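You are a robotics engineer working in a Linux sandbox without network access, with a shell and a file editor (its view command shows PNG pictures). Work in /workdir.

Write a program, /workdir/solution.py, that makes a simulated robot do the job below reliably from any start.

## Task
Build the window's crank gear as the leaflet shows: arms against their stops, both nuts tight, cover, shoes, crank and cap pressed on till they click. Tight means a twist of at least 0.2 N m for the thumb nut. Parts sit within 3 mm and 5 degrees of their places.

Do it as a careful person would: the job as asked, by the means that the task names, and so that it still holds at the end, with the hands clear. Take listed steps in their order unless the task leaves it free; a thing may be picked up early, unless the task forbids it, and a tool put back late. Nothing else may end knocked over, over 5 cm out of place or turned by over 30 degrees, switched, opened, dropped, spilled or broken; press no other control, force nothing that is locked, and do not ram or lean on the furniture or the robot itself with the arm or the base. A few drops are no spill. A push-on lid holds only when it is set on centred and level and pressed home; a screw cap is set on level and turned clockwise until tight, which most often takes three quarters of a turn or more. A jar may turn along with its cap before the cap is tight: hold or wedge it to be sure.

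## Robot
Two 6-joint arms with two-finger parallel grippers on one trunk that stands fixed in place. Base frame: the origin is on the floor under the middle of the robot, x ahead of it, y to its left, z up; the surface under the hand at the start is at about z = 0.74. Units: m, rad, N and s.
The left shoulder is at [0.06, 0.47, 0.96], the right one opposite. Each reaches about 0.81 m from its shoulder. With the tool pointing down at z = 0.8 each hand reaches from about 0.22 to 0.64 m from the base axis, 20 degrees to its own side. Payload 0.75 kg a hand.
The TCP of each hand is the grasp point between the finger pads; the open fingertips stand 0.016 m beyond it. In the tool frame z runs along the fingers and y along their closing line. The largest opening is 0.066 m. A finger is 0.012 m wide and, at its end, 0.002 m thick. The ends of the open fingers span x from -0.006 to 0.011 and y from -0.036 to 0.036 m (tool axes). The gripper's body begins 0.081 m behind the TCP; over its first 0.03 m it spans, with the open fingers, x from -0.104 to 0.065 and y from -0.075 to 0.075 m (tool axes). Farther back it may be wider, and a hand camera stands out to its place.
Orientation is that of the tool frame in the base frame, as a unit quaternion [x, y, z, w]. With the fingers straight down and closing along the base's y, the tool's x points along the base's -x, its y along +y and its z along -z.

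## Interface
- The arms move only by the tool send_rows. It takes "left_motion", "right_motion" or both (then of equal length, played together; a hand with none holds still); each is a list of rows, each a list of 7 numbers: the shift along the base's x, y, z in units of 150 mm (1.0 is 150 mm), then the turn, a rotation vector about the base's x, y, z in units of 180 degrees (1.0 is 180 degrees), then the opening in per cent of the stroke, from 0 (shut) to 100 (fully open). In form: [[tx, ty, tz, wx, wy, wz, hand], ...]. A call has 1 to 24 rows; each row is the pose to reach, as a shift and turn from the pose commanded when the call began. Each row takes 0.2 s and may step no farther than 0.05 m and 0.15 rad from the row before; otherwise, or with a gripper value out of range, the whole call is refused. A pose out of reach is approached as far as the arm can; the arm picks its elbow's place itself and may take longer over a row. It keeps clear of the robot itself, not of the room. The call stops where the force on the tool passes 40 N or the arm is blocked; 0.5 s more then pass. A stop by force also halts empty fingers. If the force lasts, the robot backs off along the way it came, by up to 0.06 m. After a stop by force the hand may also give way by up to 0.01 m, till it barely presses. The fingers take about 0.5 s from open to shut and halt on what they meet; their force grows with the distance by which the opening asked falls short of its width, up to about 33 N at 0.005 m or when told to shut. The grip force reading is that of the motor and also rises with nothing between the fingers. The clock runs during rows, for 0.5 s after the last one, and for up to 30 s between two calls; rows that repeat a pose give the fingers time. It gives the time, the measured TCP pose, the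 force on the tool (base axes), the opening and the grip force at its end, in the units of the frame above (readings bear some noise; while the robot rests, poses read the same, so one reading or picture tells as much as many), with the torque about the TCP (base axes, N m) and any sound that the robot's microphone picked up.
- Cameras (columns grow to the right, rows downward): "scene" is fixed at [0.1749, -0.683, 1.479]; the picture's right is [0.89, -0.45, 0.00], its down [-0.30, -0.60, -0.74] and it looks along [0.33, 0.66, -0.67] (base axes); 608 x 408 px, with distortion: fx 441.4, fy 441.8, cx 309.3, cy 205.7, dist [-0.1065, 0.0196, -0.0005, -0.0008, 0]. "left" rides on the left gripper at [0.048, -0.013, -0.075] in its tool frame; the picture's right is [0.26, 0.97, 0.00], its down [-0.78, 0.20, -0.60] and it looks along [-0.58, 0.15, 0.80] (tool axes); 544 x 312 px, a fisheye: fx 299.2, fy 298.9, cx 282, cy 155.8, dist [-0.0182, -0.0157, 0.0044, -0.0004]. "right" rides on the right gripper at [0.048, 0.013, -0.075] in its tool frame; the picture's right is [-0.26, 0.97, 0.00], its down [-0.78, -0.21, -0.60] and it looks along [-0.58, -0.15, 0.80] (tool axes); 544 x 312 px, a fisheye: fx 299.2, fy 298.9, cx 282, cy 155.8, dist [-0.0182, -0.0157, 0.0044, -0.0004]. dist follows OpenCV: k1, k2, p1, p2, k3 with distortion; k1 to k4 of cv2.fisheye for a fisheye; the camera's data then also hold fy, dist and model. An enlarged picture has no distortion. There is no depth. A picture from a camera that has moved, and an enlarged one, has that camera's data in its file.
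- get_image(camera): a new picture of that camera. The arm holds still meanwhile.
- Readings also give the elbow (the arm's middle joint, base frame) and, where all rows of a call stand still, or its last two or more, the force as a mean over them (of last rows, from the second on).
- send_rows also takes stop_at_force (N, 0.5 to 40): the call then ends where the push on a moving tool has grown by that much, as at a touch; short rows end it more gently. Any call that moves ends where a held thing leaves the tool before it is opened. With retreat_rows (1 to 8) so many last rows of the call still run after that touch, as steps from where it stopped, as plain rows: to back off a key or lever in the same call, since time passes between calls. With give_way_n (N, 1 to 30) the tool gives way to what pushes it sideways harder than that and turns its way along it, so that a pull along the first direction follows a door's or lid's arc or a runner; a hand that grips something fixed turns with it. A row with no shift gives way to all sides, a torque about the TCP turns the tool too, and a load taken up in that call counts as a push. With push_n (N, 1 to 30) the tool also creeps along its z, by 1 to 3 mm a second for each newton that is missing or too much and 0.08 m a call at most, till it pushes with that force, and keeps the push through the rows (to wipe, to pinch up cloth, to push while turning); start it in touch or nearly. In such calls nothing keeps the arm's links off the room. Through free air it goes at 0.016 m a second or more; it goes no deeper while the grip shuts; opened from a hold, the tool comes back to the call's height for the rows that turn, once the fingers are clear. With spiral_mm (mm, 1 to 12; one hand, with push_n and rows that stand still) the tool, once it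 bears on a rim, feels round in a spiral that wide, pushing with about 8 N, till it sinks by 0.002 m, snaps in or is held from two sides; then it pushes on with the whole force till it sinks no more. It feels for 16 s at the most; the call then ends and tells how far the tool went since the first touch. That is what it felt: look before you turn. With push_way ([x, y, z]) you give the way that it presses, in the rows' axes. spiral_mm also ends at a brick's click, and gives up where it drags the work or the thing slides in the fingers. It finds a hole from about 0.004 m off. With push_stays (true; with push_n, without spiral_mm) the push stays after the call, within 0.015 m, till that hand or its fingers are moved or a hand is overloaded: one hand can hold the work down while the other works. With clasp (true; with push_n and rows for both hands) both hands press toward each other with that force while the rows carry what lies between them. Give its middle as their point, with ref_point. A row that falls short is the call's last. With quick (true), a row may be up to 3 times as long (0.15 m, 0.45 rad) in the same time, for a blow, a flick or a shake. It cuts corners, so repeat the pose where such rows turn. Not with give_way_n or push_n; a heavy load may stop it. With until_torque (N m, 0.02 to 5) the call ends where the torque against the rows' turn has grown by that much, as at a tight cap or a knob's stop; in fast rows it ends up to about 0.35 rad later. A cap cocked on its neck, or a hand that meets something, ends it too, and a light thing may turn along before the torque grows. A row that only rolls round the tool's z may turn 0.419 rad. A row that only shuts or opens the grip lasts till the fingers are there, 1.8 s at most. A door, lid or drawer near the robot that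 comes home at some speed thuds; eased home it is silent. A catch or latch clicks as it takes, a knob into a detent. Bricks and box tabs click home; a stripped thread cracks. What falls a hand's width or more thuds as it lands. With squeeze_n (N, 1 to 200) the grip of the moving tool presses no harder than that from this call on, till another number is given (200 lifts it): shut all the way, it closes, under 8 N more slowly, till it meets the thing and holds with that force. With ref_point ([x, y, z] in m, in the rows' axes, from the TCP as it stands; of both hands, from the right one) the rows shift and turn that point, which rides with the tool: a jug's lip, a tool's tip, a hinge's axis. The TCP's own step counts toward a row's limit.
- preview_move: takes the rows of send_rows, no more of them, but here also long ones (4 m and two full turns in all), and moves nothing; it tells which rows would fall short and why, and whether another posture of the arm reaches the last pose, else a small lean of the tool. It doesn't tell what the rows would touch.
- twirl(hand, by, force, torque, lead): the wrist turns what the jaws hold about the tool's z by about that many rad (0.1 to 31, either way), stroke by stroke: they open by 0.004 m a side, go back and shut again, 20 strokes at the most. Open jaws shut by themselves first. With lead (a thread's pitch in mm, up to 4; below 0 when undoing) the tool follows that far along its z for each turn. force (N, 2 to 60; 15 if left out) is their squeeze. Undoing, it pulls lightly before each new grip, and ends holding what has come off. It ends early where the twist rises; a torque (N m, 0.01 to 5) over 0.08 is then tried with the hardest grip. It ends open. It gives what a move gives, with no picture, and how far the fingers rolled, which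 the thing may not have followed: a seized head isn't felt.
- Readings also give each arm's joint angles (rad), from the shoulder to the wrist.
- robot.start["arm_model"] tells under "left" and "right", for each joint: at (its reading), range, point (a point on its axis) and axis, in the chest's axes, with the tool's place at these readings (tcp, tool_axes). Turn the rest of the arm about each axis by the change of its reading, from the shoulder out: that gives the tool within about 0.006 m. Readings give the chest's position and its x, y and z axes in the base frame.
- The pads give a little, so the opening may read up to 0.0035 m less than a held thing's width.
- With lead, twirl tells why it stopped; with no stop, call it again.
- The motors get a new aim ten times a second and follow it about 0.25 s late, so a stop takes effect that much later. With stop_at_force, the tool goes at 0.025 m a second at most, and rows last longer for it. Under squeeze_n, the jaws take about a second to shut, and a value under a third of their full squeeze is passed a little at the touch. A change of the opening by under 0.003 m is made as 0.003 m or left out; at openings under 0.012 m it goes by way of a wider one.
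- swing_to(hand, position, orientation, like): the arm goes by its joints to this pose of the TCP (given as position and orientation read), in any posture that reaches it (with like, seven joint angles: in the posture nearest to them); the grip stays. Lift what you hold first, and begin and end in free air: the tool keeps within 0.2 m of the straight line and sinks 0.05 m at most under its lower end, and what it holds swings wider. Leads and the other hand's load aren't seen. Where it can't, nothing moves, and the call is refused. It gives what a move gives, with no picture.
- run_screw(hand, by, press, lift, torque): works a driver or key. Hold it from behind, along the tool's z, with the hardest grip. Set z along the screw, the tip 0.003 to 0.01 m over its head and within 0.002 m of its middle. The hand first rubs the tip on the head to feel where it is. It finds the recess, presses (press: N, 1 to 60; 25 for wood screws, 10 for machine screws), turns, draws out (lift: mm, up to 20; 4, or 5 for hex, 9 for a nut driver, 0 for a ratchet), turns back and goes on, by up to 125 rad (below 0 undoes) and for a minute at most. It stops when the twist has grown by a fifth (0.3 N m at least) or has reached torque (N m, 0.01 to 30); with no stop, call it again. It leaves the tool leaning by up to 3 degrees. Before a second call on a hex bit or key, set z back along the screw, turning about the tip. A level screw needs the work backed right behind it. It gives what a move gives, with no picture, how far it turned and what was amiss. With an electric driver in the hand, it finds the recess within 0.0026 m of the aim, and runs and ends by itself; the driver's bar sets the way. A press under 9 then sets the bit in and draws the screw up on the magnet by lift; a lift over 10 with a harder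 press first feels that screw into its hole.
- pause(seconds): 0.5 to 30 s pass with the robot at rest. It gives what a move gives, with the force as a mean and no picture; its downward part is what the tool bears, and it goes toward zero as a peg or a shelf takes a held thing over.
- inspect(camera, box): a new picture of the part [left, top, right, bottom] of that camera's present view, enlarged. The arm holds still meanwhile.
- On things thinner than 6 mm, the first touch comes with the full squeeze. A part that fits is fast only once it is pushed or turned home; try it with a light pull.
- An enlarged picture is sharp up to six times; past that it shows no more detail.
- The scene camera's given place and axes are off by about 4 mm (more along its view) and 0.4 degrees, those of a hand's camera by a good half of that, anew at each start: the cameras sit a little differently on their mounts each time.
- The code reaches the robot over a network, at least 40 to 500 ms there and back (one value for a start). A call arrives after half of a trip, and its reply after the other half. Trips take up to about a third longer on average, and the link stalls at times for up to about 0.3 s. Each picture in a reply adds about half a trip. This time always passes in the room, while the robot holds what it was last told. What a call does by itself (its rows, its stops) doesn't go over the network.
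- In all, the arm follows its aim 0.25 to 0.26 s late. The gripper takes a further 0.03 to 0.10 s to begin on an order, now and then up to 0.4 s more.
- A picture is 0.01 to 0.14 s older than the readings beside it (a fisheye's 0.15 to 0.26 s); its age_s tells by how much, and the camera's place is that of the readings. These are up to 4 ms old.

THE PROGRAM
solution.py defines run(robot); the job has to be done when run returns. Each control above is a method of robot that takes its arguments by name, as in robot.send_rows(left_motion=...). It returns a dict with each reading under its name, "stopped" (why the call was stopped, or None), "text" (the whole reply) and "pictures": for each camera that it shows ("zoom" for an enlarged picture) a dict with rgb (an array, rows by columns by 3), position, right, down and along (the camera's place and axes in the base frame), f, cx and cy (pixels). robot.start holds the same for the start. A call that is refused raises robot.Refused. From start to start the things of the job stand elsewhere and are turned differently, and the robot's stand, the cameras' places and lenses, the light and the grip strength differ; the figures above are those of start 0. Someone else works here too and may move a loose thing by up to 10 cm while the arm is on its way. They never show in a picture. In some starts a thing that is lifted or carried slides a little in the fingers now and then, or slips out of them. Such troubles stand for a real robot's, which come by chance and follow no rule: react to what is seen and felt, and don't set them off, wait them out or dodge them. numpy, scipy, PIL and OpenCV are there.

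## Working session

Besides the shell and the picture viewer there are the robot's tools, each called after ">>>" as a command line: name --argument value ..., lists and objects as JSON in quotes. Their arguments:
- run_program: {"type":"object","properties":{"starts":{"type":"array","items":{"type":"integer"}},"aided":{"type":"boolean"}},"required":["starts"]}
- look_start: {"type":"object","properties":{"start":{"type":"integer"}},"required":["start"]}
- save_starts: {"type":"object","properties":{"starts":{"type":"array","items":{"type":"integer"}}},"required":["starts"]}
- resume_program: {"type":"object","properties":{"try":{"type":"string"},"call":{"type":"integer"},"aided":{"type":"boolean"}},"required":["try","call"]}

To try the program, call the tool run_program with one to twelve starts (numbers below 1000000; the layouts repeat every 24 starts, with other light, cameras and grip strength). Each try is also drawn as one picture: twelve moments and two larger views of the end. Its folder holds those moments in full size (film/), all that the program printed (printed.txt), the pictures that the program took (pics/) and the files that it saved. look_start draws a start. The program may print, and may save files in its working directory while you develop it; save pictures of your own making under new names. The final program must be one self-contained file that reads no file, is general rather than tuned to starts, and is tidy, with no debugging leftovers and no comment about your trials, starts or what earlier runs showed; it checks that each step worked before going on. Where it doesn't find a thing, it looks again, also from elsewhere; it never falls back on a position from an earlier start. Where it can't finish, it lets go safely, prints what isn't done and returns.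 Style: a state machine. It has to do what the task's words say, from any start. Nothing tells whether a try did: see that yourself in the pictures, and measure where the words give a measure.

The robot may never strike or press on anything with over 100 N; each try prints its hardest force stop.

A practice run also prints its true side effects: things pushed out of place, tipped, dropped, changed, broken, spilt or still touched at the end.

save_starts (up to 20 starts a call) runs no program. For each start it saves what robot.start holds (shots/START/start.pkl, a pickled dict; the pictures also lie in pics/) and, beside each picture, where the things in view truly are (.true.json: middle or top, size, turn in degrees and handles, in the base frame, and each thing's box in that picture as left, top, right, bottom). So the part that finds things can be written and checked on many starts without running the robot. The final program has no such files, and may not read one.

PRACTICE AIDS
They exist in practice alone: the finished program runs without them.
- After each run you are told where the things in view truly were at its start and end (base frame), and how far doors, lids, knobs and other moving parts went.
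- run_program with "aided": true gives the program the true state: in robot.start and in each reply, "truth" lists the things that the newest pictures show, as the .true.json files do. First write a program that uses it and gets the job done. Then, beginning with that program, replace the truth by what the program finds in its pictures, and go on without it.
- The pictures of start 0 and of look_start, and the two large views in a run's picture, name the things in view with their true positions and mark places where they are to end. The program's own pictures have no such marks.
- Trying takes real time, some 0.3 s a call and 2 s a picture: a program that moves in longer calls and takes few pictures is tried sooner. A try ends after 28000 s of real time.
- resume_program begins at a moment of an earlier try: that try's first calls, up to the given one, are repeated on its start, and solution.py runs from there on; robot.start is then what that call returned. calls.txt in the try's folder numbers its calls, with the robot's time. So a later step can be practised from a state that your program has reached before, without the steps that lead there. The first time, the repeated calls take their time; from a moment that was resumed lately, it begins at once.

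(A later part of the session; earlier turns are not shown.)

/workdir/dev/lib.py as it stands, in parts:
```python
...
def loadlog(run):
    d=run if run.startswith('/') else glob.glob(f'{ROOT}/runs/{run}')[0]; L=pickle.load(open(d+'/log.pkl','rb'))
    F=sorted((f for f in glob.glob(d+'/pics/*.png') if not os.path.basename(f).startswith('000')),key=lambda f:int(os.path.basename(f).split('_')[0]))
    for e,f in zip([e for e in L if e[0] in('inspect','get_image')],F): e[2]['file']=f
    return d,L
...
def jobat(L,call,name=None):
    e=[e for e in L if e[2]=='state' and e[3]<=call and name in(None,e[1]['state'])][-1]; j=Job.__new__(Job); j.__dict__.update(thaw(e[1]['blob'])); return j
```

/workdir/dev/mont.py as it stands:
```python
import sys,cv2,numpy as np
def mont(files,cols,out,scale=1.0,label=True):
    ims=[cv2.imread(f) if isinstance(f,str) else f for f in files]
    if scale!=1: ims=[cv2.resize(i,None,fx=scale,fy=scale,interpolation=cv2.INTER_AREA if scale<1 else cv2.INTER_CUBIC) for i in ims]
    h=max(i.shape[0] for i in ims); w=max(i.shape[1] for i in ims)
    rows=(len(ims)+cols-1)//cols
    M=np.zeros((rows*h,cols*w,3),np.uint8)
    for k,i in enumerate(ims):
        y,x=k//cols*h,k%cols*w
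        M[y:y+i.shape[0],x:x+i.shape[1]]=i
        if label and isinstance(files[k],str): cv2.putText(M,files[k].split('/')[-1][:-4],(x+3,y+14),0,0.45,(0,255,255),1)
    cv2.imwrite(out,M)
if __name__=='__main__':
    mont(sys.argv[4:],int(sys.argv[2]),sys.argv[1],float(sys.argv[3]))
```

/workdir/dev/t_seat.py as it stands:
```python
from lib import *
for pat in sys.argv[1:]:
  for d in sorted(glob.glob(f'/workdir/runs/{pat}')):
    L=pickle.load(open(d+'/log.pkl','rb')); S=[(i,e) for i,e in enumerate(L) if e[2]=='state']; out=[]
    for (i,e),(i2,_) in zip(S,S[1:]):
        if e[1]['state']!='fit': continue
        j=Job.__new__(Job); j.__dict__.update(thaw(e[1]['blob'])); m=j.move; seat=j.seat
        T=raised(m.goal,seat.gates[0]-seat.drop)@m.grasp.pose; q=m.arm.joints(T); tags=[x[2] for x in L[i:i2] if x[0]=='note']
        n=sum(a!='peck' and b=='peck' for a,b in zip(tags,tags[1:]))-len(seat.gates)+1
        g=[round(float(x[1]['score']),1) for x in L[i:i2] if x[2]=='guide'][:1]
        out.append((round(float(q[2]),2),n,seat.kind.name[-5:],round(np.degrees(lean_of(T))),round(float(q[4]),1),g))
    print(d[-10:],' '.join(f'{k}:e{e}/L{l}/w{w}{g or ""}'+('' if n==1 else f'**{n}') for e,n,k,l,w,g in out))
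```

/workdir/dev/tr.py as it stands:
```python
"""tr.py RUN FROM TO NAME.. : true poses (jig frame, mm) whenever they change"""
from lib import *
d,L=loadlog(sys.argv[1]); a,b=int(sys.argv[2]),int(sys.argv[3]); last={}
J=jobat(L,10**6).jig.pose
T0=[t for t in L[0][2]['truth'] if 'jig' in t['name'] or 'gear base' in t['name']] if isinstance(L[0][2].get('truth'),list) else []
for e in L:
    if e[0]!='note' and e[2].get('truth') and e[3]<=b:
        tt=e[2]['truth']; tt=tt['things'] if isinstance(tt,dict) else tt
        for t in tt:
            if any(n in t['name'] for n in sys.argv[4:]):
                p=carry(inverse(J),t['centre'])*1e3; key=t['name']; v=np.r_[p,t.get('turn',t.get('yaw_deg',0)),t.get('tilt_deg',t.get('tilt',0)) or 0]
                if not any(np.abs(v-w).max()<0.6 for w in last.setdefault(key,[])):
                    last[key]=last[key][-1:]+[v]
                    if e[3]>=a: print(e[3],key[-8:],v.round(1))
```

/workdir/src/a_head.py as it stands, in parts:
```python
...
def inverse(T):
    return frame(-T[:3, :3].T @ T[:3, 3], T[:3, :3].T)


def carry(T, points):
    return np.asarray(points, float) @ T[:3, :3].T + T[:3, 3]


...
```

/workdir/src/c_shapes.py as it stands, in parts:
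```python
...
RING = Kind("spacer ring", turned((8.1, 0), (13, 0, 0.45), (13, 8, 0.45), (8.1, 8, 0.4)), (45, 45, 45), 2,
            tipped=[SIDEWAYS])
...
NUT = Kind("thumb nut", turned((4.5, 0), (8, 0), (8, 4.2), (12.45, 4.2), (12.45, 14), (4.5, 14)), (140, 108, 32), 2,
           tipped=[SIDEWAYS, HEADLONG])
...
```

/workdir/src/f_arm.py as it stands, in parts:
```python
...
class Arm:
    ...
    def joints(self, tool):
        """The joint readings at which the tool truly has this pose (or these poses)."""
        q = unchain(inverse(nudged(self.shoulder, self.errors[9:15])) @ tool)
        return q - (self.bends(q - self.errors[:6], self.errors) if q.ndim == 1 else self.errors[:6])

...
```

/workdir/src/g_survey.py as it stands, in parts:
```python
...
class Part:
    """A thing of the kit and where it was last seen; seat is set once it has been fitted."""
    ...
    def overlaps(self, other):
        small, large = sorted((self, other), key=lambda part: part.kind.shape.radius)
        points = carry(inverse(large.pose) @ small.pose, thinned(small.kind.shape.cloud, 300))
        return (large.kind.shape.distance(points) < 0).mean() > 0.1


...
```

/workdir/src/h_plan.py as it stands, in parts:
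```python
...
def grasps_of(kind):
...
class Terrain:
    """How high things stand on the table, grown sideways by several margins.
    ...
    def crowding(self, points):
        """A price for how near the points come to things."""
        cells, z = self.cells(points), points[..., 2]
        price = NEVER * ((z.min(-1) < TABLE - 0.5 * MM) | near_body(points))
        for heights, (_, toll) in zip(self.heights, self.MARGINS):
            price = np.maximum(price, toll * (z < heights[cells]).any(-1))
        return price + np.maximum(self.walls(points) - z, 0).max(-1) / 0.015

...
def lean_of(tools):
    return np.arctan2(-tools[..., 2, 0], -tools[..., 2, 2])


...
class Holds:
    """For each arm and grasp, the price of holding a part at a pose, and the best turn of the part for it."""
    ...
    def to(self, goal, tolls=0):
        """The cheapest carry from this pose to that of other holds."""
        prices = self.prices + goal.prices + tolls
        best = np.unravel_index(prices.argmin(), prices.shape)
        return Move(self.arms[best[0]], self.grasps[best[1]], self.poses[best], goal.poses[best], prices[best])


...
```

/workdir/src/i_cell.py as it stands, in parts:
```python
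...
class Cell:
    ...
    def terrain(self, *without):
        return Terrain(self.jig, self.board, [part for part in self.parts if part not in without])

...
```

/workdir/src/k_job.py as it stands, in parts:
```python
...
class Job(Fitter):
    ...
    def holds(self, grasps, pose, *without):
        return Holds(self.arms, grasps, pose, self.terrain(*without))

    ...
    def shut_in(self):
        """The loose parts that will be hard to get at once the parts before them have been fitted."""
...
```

View /tmp/m.png

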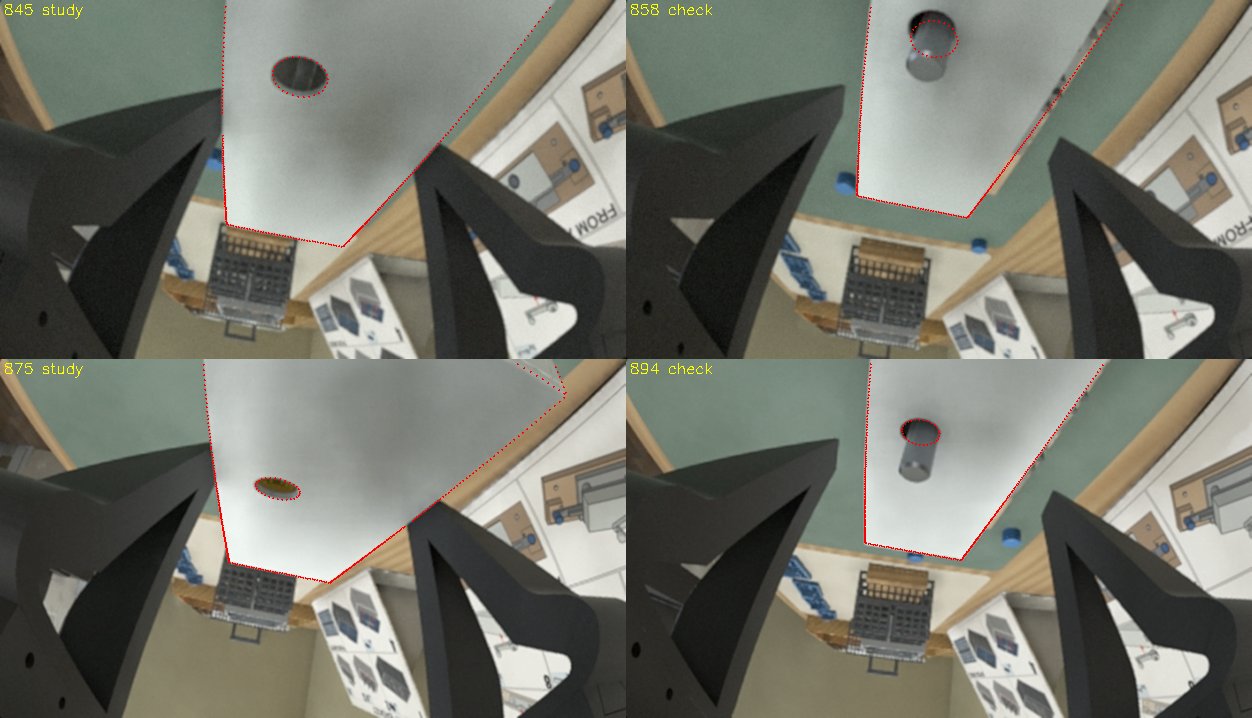

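```bash
cd /workdir && grep -h -B1 'heard: snap' runs/02[12]*/notes.txt | grep -v snap | grep -c . ; for k in cover shoe crank cap; do echo -n "$k: "; for f in runs/02[12]*/notes.txt; do awk -v k=$k '/=====/{on=($0~"kind="k)} on&&/press want/&&/clicks=1/{split($4,a,"=");printf "%s ",a[2]}' $f; done; echo; done; awk '$1>=624 && $1<=694' runs/022_start0/notes.txt | grep -vE '@|sight|take|landed' | cut -c1-170; cd dev; python see.py 022_start0 636:scan 642:spot 662:scan 670 s=1.15 w=0 c=2
```

```text
101
cover: 11 11 11 8 11 8 11 11 14 14 11 
shoe: 11 11 14 11 14 14 11 11 14 14 16 14 15 14 16 14 11 11 14 14 11 
crank: 19 14 19 19 23 14 19 23 23 23 
cap: 8 8 8 8 8 8 8 8 
627 1318s closed width=[24.1] want=24.9m
629 1321s study score=0.79 twist=[-0.0 -0.0 0.2 -9.1 11.9 0.0] lscore=0.78 width=[24.1]
630 1324s event text=['stopped in row 5 (right hand): the held thing left the tool; the commanded pose is now the measured one']
631 1325s SETBACK text=what the right hand held has slipped out
636 1333s scan level=0.0m found=[('thumb nut', 0.35), ('thumb nut', 0.34), ('thumb nut', 0.32)]
636 1333s scan level=11.6m found=[('thumb nut', 0.67), ('thumb nut', 0.5), ('thumb nut', 0.32)]
640 1355s scan level=0.0m found=[('thumb nut', 0.22), ('thumb nut', 0.21), ('thumb nut', 0.18)]
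640 1355s scan level=6.7m found=[]
640 1355s scan level=11.6m found=[('thumb nut', 0.72), ('thumb nut', 0.51), ('thumb nut', 0.49)]
642 1367s spot score=0.83 twist=[4.0 1.6 -3.8 3.2 -15.1 -0.0] misfit=0.51 ev=[64, 34] flip=False
642 1367s ===== kind=thumb nut moves=[('right', 5.9)] lean=36.10
653 1384s closed width=[24.5] want=24.9m
655 1386s study score=0.79 twist=[-0.0 0.1 -0.5 6.0 -28.1 0.0] lscore=0.81 width=[24.1]
656 1388s event text=['stopped in row 2 (right hand): the held thing left the tool; the commanded pose is now the measured one']
657 1389s SETBACK text=what the right hand held has slipped out
662 1398s scan level=0.0m found=[('thumb nut', 0.43), ('thumb nut', 0.33), ('thumb nut', 0.19)]
662 1398s scan level=11.6m found=[('thumb nut', 0.56), ('thumb nut', 0.31), ('thumb nut', 0.18)]
666 1419s scan level=0.0m found=[('thumb nut', 0.42), ('thumb nut', 0.23), ('thumb nut', 0.19)]
666 1419s scan level=6.7m found=[]
666 1419s scan level=11.6m found=[('thumb nut', 0.59), ('thumb nut', 0.37), ('thumb nut', 0.35)]
666 1419s scan level=21.8m found=[('thumb nut', 0.63), ('thumb nut', 0.45), ('thumb nut', 0.43)]
666 1419s scan level=29.7m found=[('thumb nut', 0.66), ('thumb nut', 0.46), ('thumb nut', 0.45)]
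666 1419s scan level=45.9m found=[('thumb nut', 0.43), ('thumb nut', 0.41), ('thumb nut', 0.4)]
666 1419s scan level=59.6m found=[('thumb nut', 0.49), ('thumb nut', 0.23), ('thumb nut', 0.14)]
668 1448s scan level=0.0m found=[('thumb nut', 0.21), ('thumb nut', 0.09), ('thumb nut', 0.05)]
668 1448s scan level=6.7m found=[('thumb nut', -0.02), ('thumb nut', -0.05), ('thumb nut', -0.15)]
668 1448s scan level=11.6m found=[('thumb nut', 0.43), ('thumb nut', 0.39), ('thumb nut', 0.34)]
668 1448s scan level=21.8m found=[('thumb nut', 0.46), ('thumb nut', 0.37), ('thumb nut', 0.17)]
668 1448s scan level=29.7m found=[('thumb nut', 0.25), ('thumb nut', 0.19), ('thumb nut', 0.15)]
668 1448s scan level=45.9m found=[('thumb nut', 0.22), ('thumb nut', 0.21), ('thumb nut', 0.08)]
668 1448s scan level=59.6m found=[('thumb nut', 0.18), ('thumb nut', 0.18), ('thumb nut', 0.16)]
670 1478s scan level=0.0m found=[('thumb nut', 0.49), ('thumb nut', 0.28), ('thumb nut', 0.27)]
674 1506s scan level=0.0m found=[('thumb nut', 0.53), ('thumb nut', 0.49), ('thumb nut', 0.48)]
679 1540s spot score=0.26 twist=[5.1 1.0 -0.4 1.4 0.1 -137.7] misfit=2.82 ev=[-13, -24] flip=False
679 1540s SETBACK text=the thumb nut is not where it was
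683 1546s scan level=0.0m found=[('thumb nut', 0.57), ('thumb nut', 0.1), ('thumb nut', 0.1)]
687 1564s scan level=0.0m found=[('thumb nut', 0.36), ('thumb nut', 0.15), ('thumb nut', 0.14)]
689 1571s scan level=0.0m found=[('thumb nut', 0.6), ('thumb nut', 0.37), ('thumb nut', 0.27)]
691 1585s spot score=0.13 twist=[-13.9 5.2 -0.7 0.3 0.4 -78.8] misfit=2.63 ev=[-44, -30] flip=True
691 1585s SETBACK text=the thumb nut is not where it was
```

View /tmp/m.png

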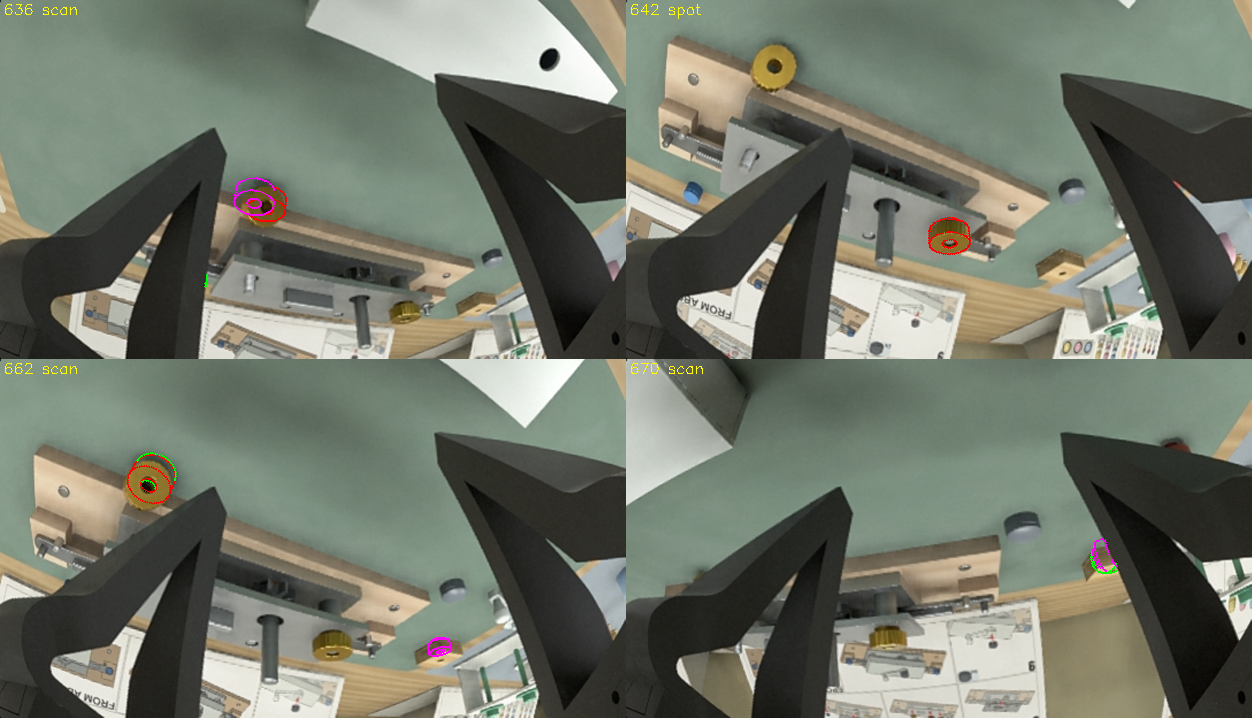

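```bash
cd /workdir/dev && cat > a_tmp.py <<'EOF'
from lib import *
d,L=loadlog('022_start0')
def truthat(c,name): return [t for e in L if e[0]!='note' and e[3]==c for t in e[2].get('truth',[]) if name in t['name']]
for call,st in ((636,'pick'),(640,'pick'),(642,'fetch')):
    j=jobat(L,call,st); J=inverse(j.jig.pose)
    for p in j.parts:
        if p.kind is NUT: print(call,bool(p.seat),carry(J,p.middle)*1e3,(J@p.pose)[:3,2], 'hold',j.holds(grasps_of(NUT),p.pose,p).prices.min().round(1), 'may',[p.overlaps(o) for o in j.parts if o is not p and o.kind is NUT])
print([(t['centre'],t['tilt']) for t in truthat(636,'nut')], j.jig.pose[:2,3]*1e3)
EOF
python a_tmp.py; cd ..; awk '$1>=226 && $1<=290' runs/022_start0/notes.txt | grep -vE '@|sight|take|landed|down|closed' | cut -c1-150 | grep -vE 'scan level=[1-9].*found=\[(\]|\(.toothed arm., (-|0.[0-4]))'; cd dev; python see.py 022_start0 233:scan 235:spot 241:spot 259:check s=1.15 w=0 c=2
```

```text
636 True [-66. -24.  53.] [0. 0. 1.] hold 0.4 may [np.False_]
636 False [-123.87   40.96   26.32] [ 1.   -0.02  0.05] hold 1000.0 may [np.False_]
640 True [-66. -24.  53.] [0. 0. 1.] hold 600.0 may [np.True_]
640 False [-60.11 -32.96  61.05] [0.02 0.01 1.  ] hold 1.4 may [np.False_]
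642 True [-66. -24.  53.] [0. 0. 1.] hold 600.0 may [np.True_]
642 False [-61.65 -28.97  57.29] [ 0.02 -0.01  1.  ] hold 4.5 may [np.True_]
[([0.515, 0.027, 0.793], 0), ([0.48, -0.112, 0.752], 56)] [532.99 -33.94]
226 471s study score=0.78 twist=[0.2 -0.3 0.1 -0.0 -0.5 -0.7] lscore=0.78 width=[7.6]
227 474s event text=['stopped in row 7 (right hand): the held thing left the tool; the commanded pose is now the measured one']
228 475s SETBACK text=what the right hand held has slipped out
233 485s scan level=0.0m found=[('toothed arm', 0.54), ('toothed arm', 0.5), ('toothed arm', 0.41)]
235 492s spot score=0.17 twist=[-3.2 11.9 -0.1 -0.0 0.6 -17.9] misfit=1.03 ev=[-90] flip=False
235 492s SETBACK text=the toothed arm is not where it was
239 498s scan level=0.0m found=[('toothed arm', 0.37), ('toothed arm', 0.34), ('toothed arm', 0.34)]
239 498s scan level=11.6m found=[('toothed arm', 0.59), ('toothed arm', 0.55), ('toothed arm', 0.5)]
241 508s spot score=0.71 twist=[-0.0 0.4 -0.1 7.7 -52.3 -2.7] misfit=0.18 ev=[180] flip=False
241 508s ===== kind=toothed arm moves=[('right', 3.5)] lean=25.30
254 530s study score=0.72 twist=[-0.3 -0.1 -0.4 19.3 -1.6 -0.2] lscore=0.73 width=[7.6]
255 532s event text=['stopped in row 4 (right hand): the held thing left the tool; the commanded pose is now the measured one']
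256 533s SETBACK text=what the right hand held has slipped out
261 543s scan level=0.0m found=[('toothed arm', 0.52), ('toothed arm', 0.51), ('toothed arm', 0.49)]
263 550s check score=0.69 twist=[0.5 -1.0 0.3 -2.5 3.3 -2.7] misfit=0.40
263 550s align kind=toothed arm turn=9.5m seen=True
265 554s spot score=0.13 twist=[-7.4 3.0 0.3 -0.7 -2.4 39.8] misfit=0.70 ev=[-108] flip=False
265 554s SETBACK text=the toothed arm is not where it was
269 560s scan level=0.0m found=[('toothed arm', 0.41), ('toothed arm', 0.4), ('toothed arm', 0.37)]
269 560s scan level=11.6m found=[('toothed arm', 0.51), ('toothed arm', 0.49), ('toothed arm', 0.47)]
271 578s spot score=0.29 twist=[1.9 0.5 -0.2 40.6 14.9 -21.6] misfit=0.55 ev=[-29] flip=False
271 578s SETBACK text=the toothed arm is not where it was
275 583s scan level=0.0m found=[('toothed arm', 0.44), ('toothed arm', 0.42), ('toothed arm', 0.35)]
275 583s scan level=7.8m found=[('toothed arm', 0.61), ('toothed arm', 0.52), ('toothed arm', 0.38)]
277 592s spot score=0.69 twist=[0.9 0.4 -1.3 15.5 -12.0 -1.8] misfit=0.35 ev=[168] flip=False
277 592s ===== kind=toothed arm moves=[('right', 4.0)] lean=25.00
290 613s study score=0.76 twist=[0.1 0.2 0.0 4.9 19.9 4.5] lscore=0.77 width=[7.6]Traceback (most recent call last):
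  File "/workdir/dev/see.py", line 16, in <module>
    n=N[0][1]; v=noteview(d,L,n,P); items=[(KN[k].shape,T) for k,T in n['items']]
      ~^^^
IndexError: list index out of range
```

```bash
cd /workdir/dev
cat > a_tmp.py <<'EOF'
from lib import *
d,L=loadlog('022_start7')
for call in (17,281):
    j=jobat(L,call,'pick'); J=inverse(j.jig.pose)
    for part in j.parts:
        if part.kind is not RING or part.seat: continue
        before = list(itertools.takewhile(lambda seat: seat.kind is not part.kind, j.seats))
        later = [p for p in j.parts if p is not part and all(seat.kind is not p.kind for seat in before)]
        then = Terrain(j.jig, j.board, later + [Part(seat.kind, j.jig.pose @ seat.pose) for seat in before])
        H=[Holds(j.arms, grasps_of(part.kind), part.pose, t) for t in (j.terrain(part), then)]
        print(call,carry(J,part.middle)*1e3,[h.prices.min(1).round(1) for h in H])
        if call==17:
            m=H[1].to(H[1]); T=m.start@m.grasp.pose; print('  best then',m.arm.side,m.grasp.firm,np.degrees(lean_of(T)).round(),m.arm.joints(T),then.crowding(carry(T,m.grasp.points)))
    print([p.kind.name for p in j.shut_in()] if call==17 else '')
EOF
python a_tmp.py; python brief.py 022_start7 | cut -c1-100 | head -5; python t_seat.py '022*' | grep -oE '(022_)?start[0-9]+|[a-z]+:e[^ ]*( [0-9.]*\])?\*\*[2-9][0-9]*|[a-z]+:e[^ ]*\*\*1[0-9]' | tr '\n' ' '
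```

```text
17 [26.89 91.88  3.88] [array([   3.8, 1000. ]), array([1000., 1000.])]
  best then left True 10.0 [-0.69  1.38  0.2   0.13  1.67 -2.25] 0.0
17 [140.71  97.04   3.93] [array([1000. ,    1.1]), array([1000. ,    1.1])]
  best then right True 35.0 [ 0.59  1.13  0.81  0.06  0.59 -0.1 ] 0.0
['spacer ring']
281 [28.09 92.82  3.62] [array([1000., 1000.]), array([1000., 1000.])]

## 022_start7
 <17 survey n=17>
31 119s bearing l0.2 L17 .pv5.8  chk0.71[0.7 11.6 21.9 0.0]
61 169s bushing l2.2 L30 .pv-0.2  chk0.64[0.8 -12.1 -8.6 -0.0]
97 233s bushing l2.5 L17 ..pv0.1  chk0.59[-0.6 -6.6 8.4 -0.0]
022_start0 indle:e1.03/L40/w0.7**3 start10 aring:e0.96/L24/w0.8**3 shing:e1.02/L35/w0.6**2 shing:e0.98/L24/w0.8**2 nut:e1.01/L10/w1.1**3 ollar:e0.91/L30/w0.8[0.8]**2 shoe:e0.96/L24/w1.0[0.6]**2 start11 aring:e0.77/L40/w0.5**10 aring:e1.08/L17/w0.9**2 022_start2 shing:e0.82/L35/w0.7**4 arm:e0.81/L35/w1.0**2 arm:e0.88/L24/w1.1**2 ollar:e0.87/L30/w0.8[0.8]**2 start25 shing:e1.01/L30/w0.7**2 shing:e0.9/L17/w1.0**3 arm:e0.7/L40/w1.0**4 ring:e0.86/L40/w0.5**2 ollar:e1.37/L30/w0.6[0.7]**2 start28 022_start3 arm:e0.77/L35/w1.0**3 ring:e0.95/L30/w0.6**2 022_start5 ring:e0.99/L30/w0.6**3 nut:e1.06/L17/w0.9**2 022_start6 aring:e1.04/L30/w0.7**10 022_start7 022_start8 ring:e1.24/L30/w0.6**3 ollar:e1.06/L17/w1.0[0.8]**5 shoe:e0.95/L24/w0.9[0.6]**4 022_start9 shing:e1.08/L35/w0.6**3 plate:e0.74/L24/w1.2[0.0]**2 shoe:e0.97/L24/w0.9[0.6]**2 
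```

```bash
cd /workdir && wc -l src/* && ls dev && ls
```

```text
    93 src/a_head.py
   209 src/b_solids.py
   124 src/c_shapes.py
   104 src/d_camera.py
    98 src/e_fit.py
   301 src/f_arm.py
   174 src/g_survey.py
   288 src/h_plan.py
   160 src/i_cell.py
   375 src/j_handling.py
   296 src/k_job.py
  2222 total
a_tmp.py
base0.py
base1.py
brief.py
cam0.py
close.py
dims.pkl
dims.py
ed.py
errfit.py
fingerfit.py
fit2.py
fit3.py
fit4.py
fitdims.py
handcal.pkl
handcal.py
kin0.py
lib.py
mk.py
mock.py
mont.py
rec.py
run_grasps.py
see.py
src_ctx5
t_cal.py
t_route.py
t_seat.py
t_survey.py
t_sv2.py
topview.py
tr.py
dev
pics
runs
shots
solution.py
src
start0
```

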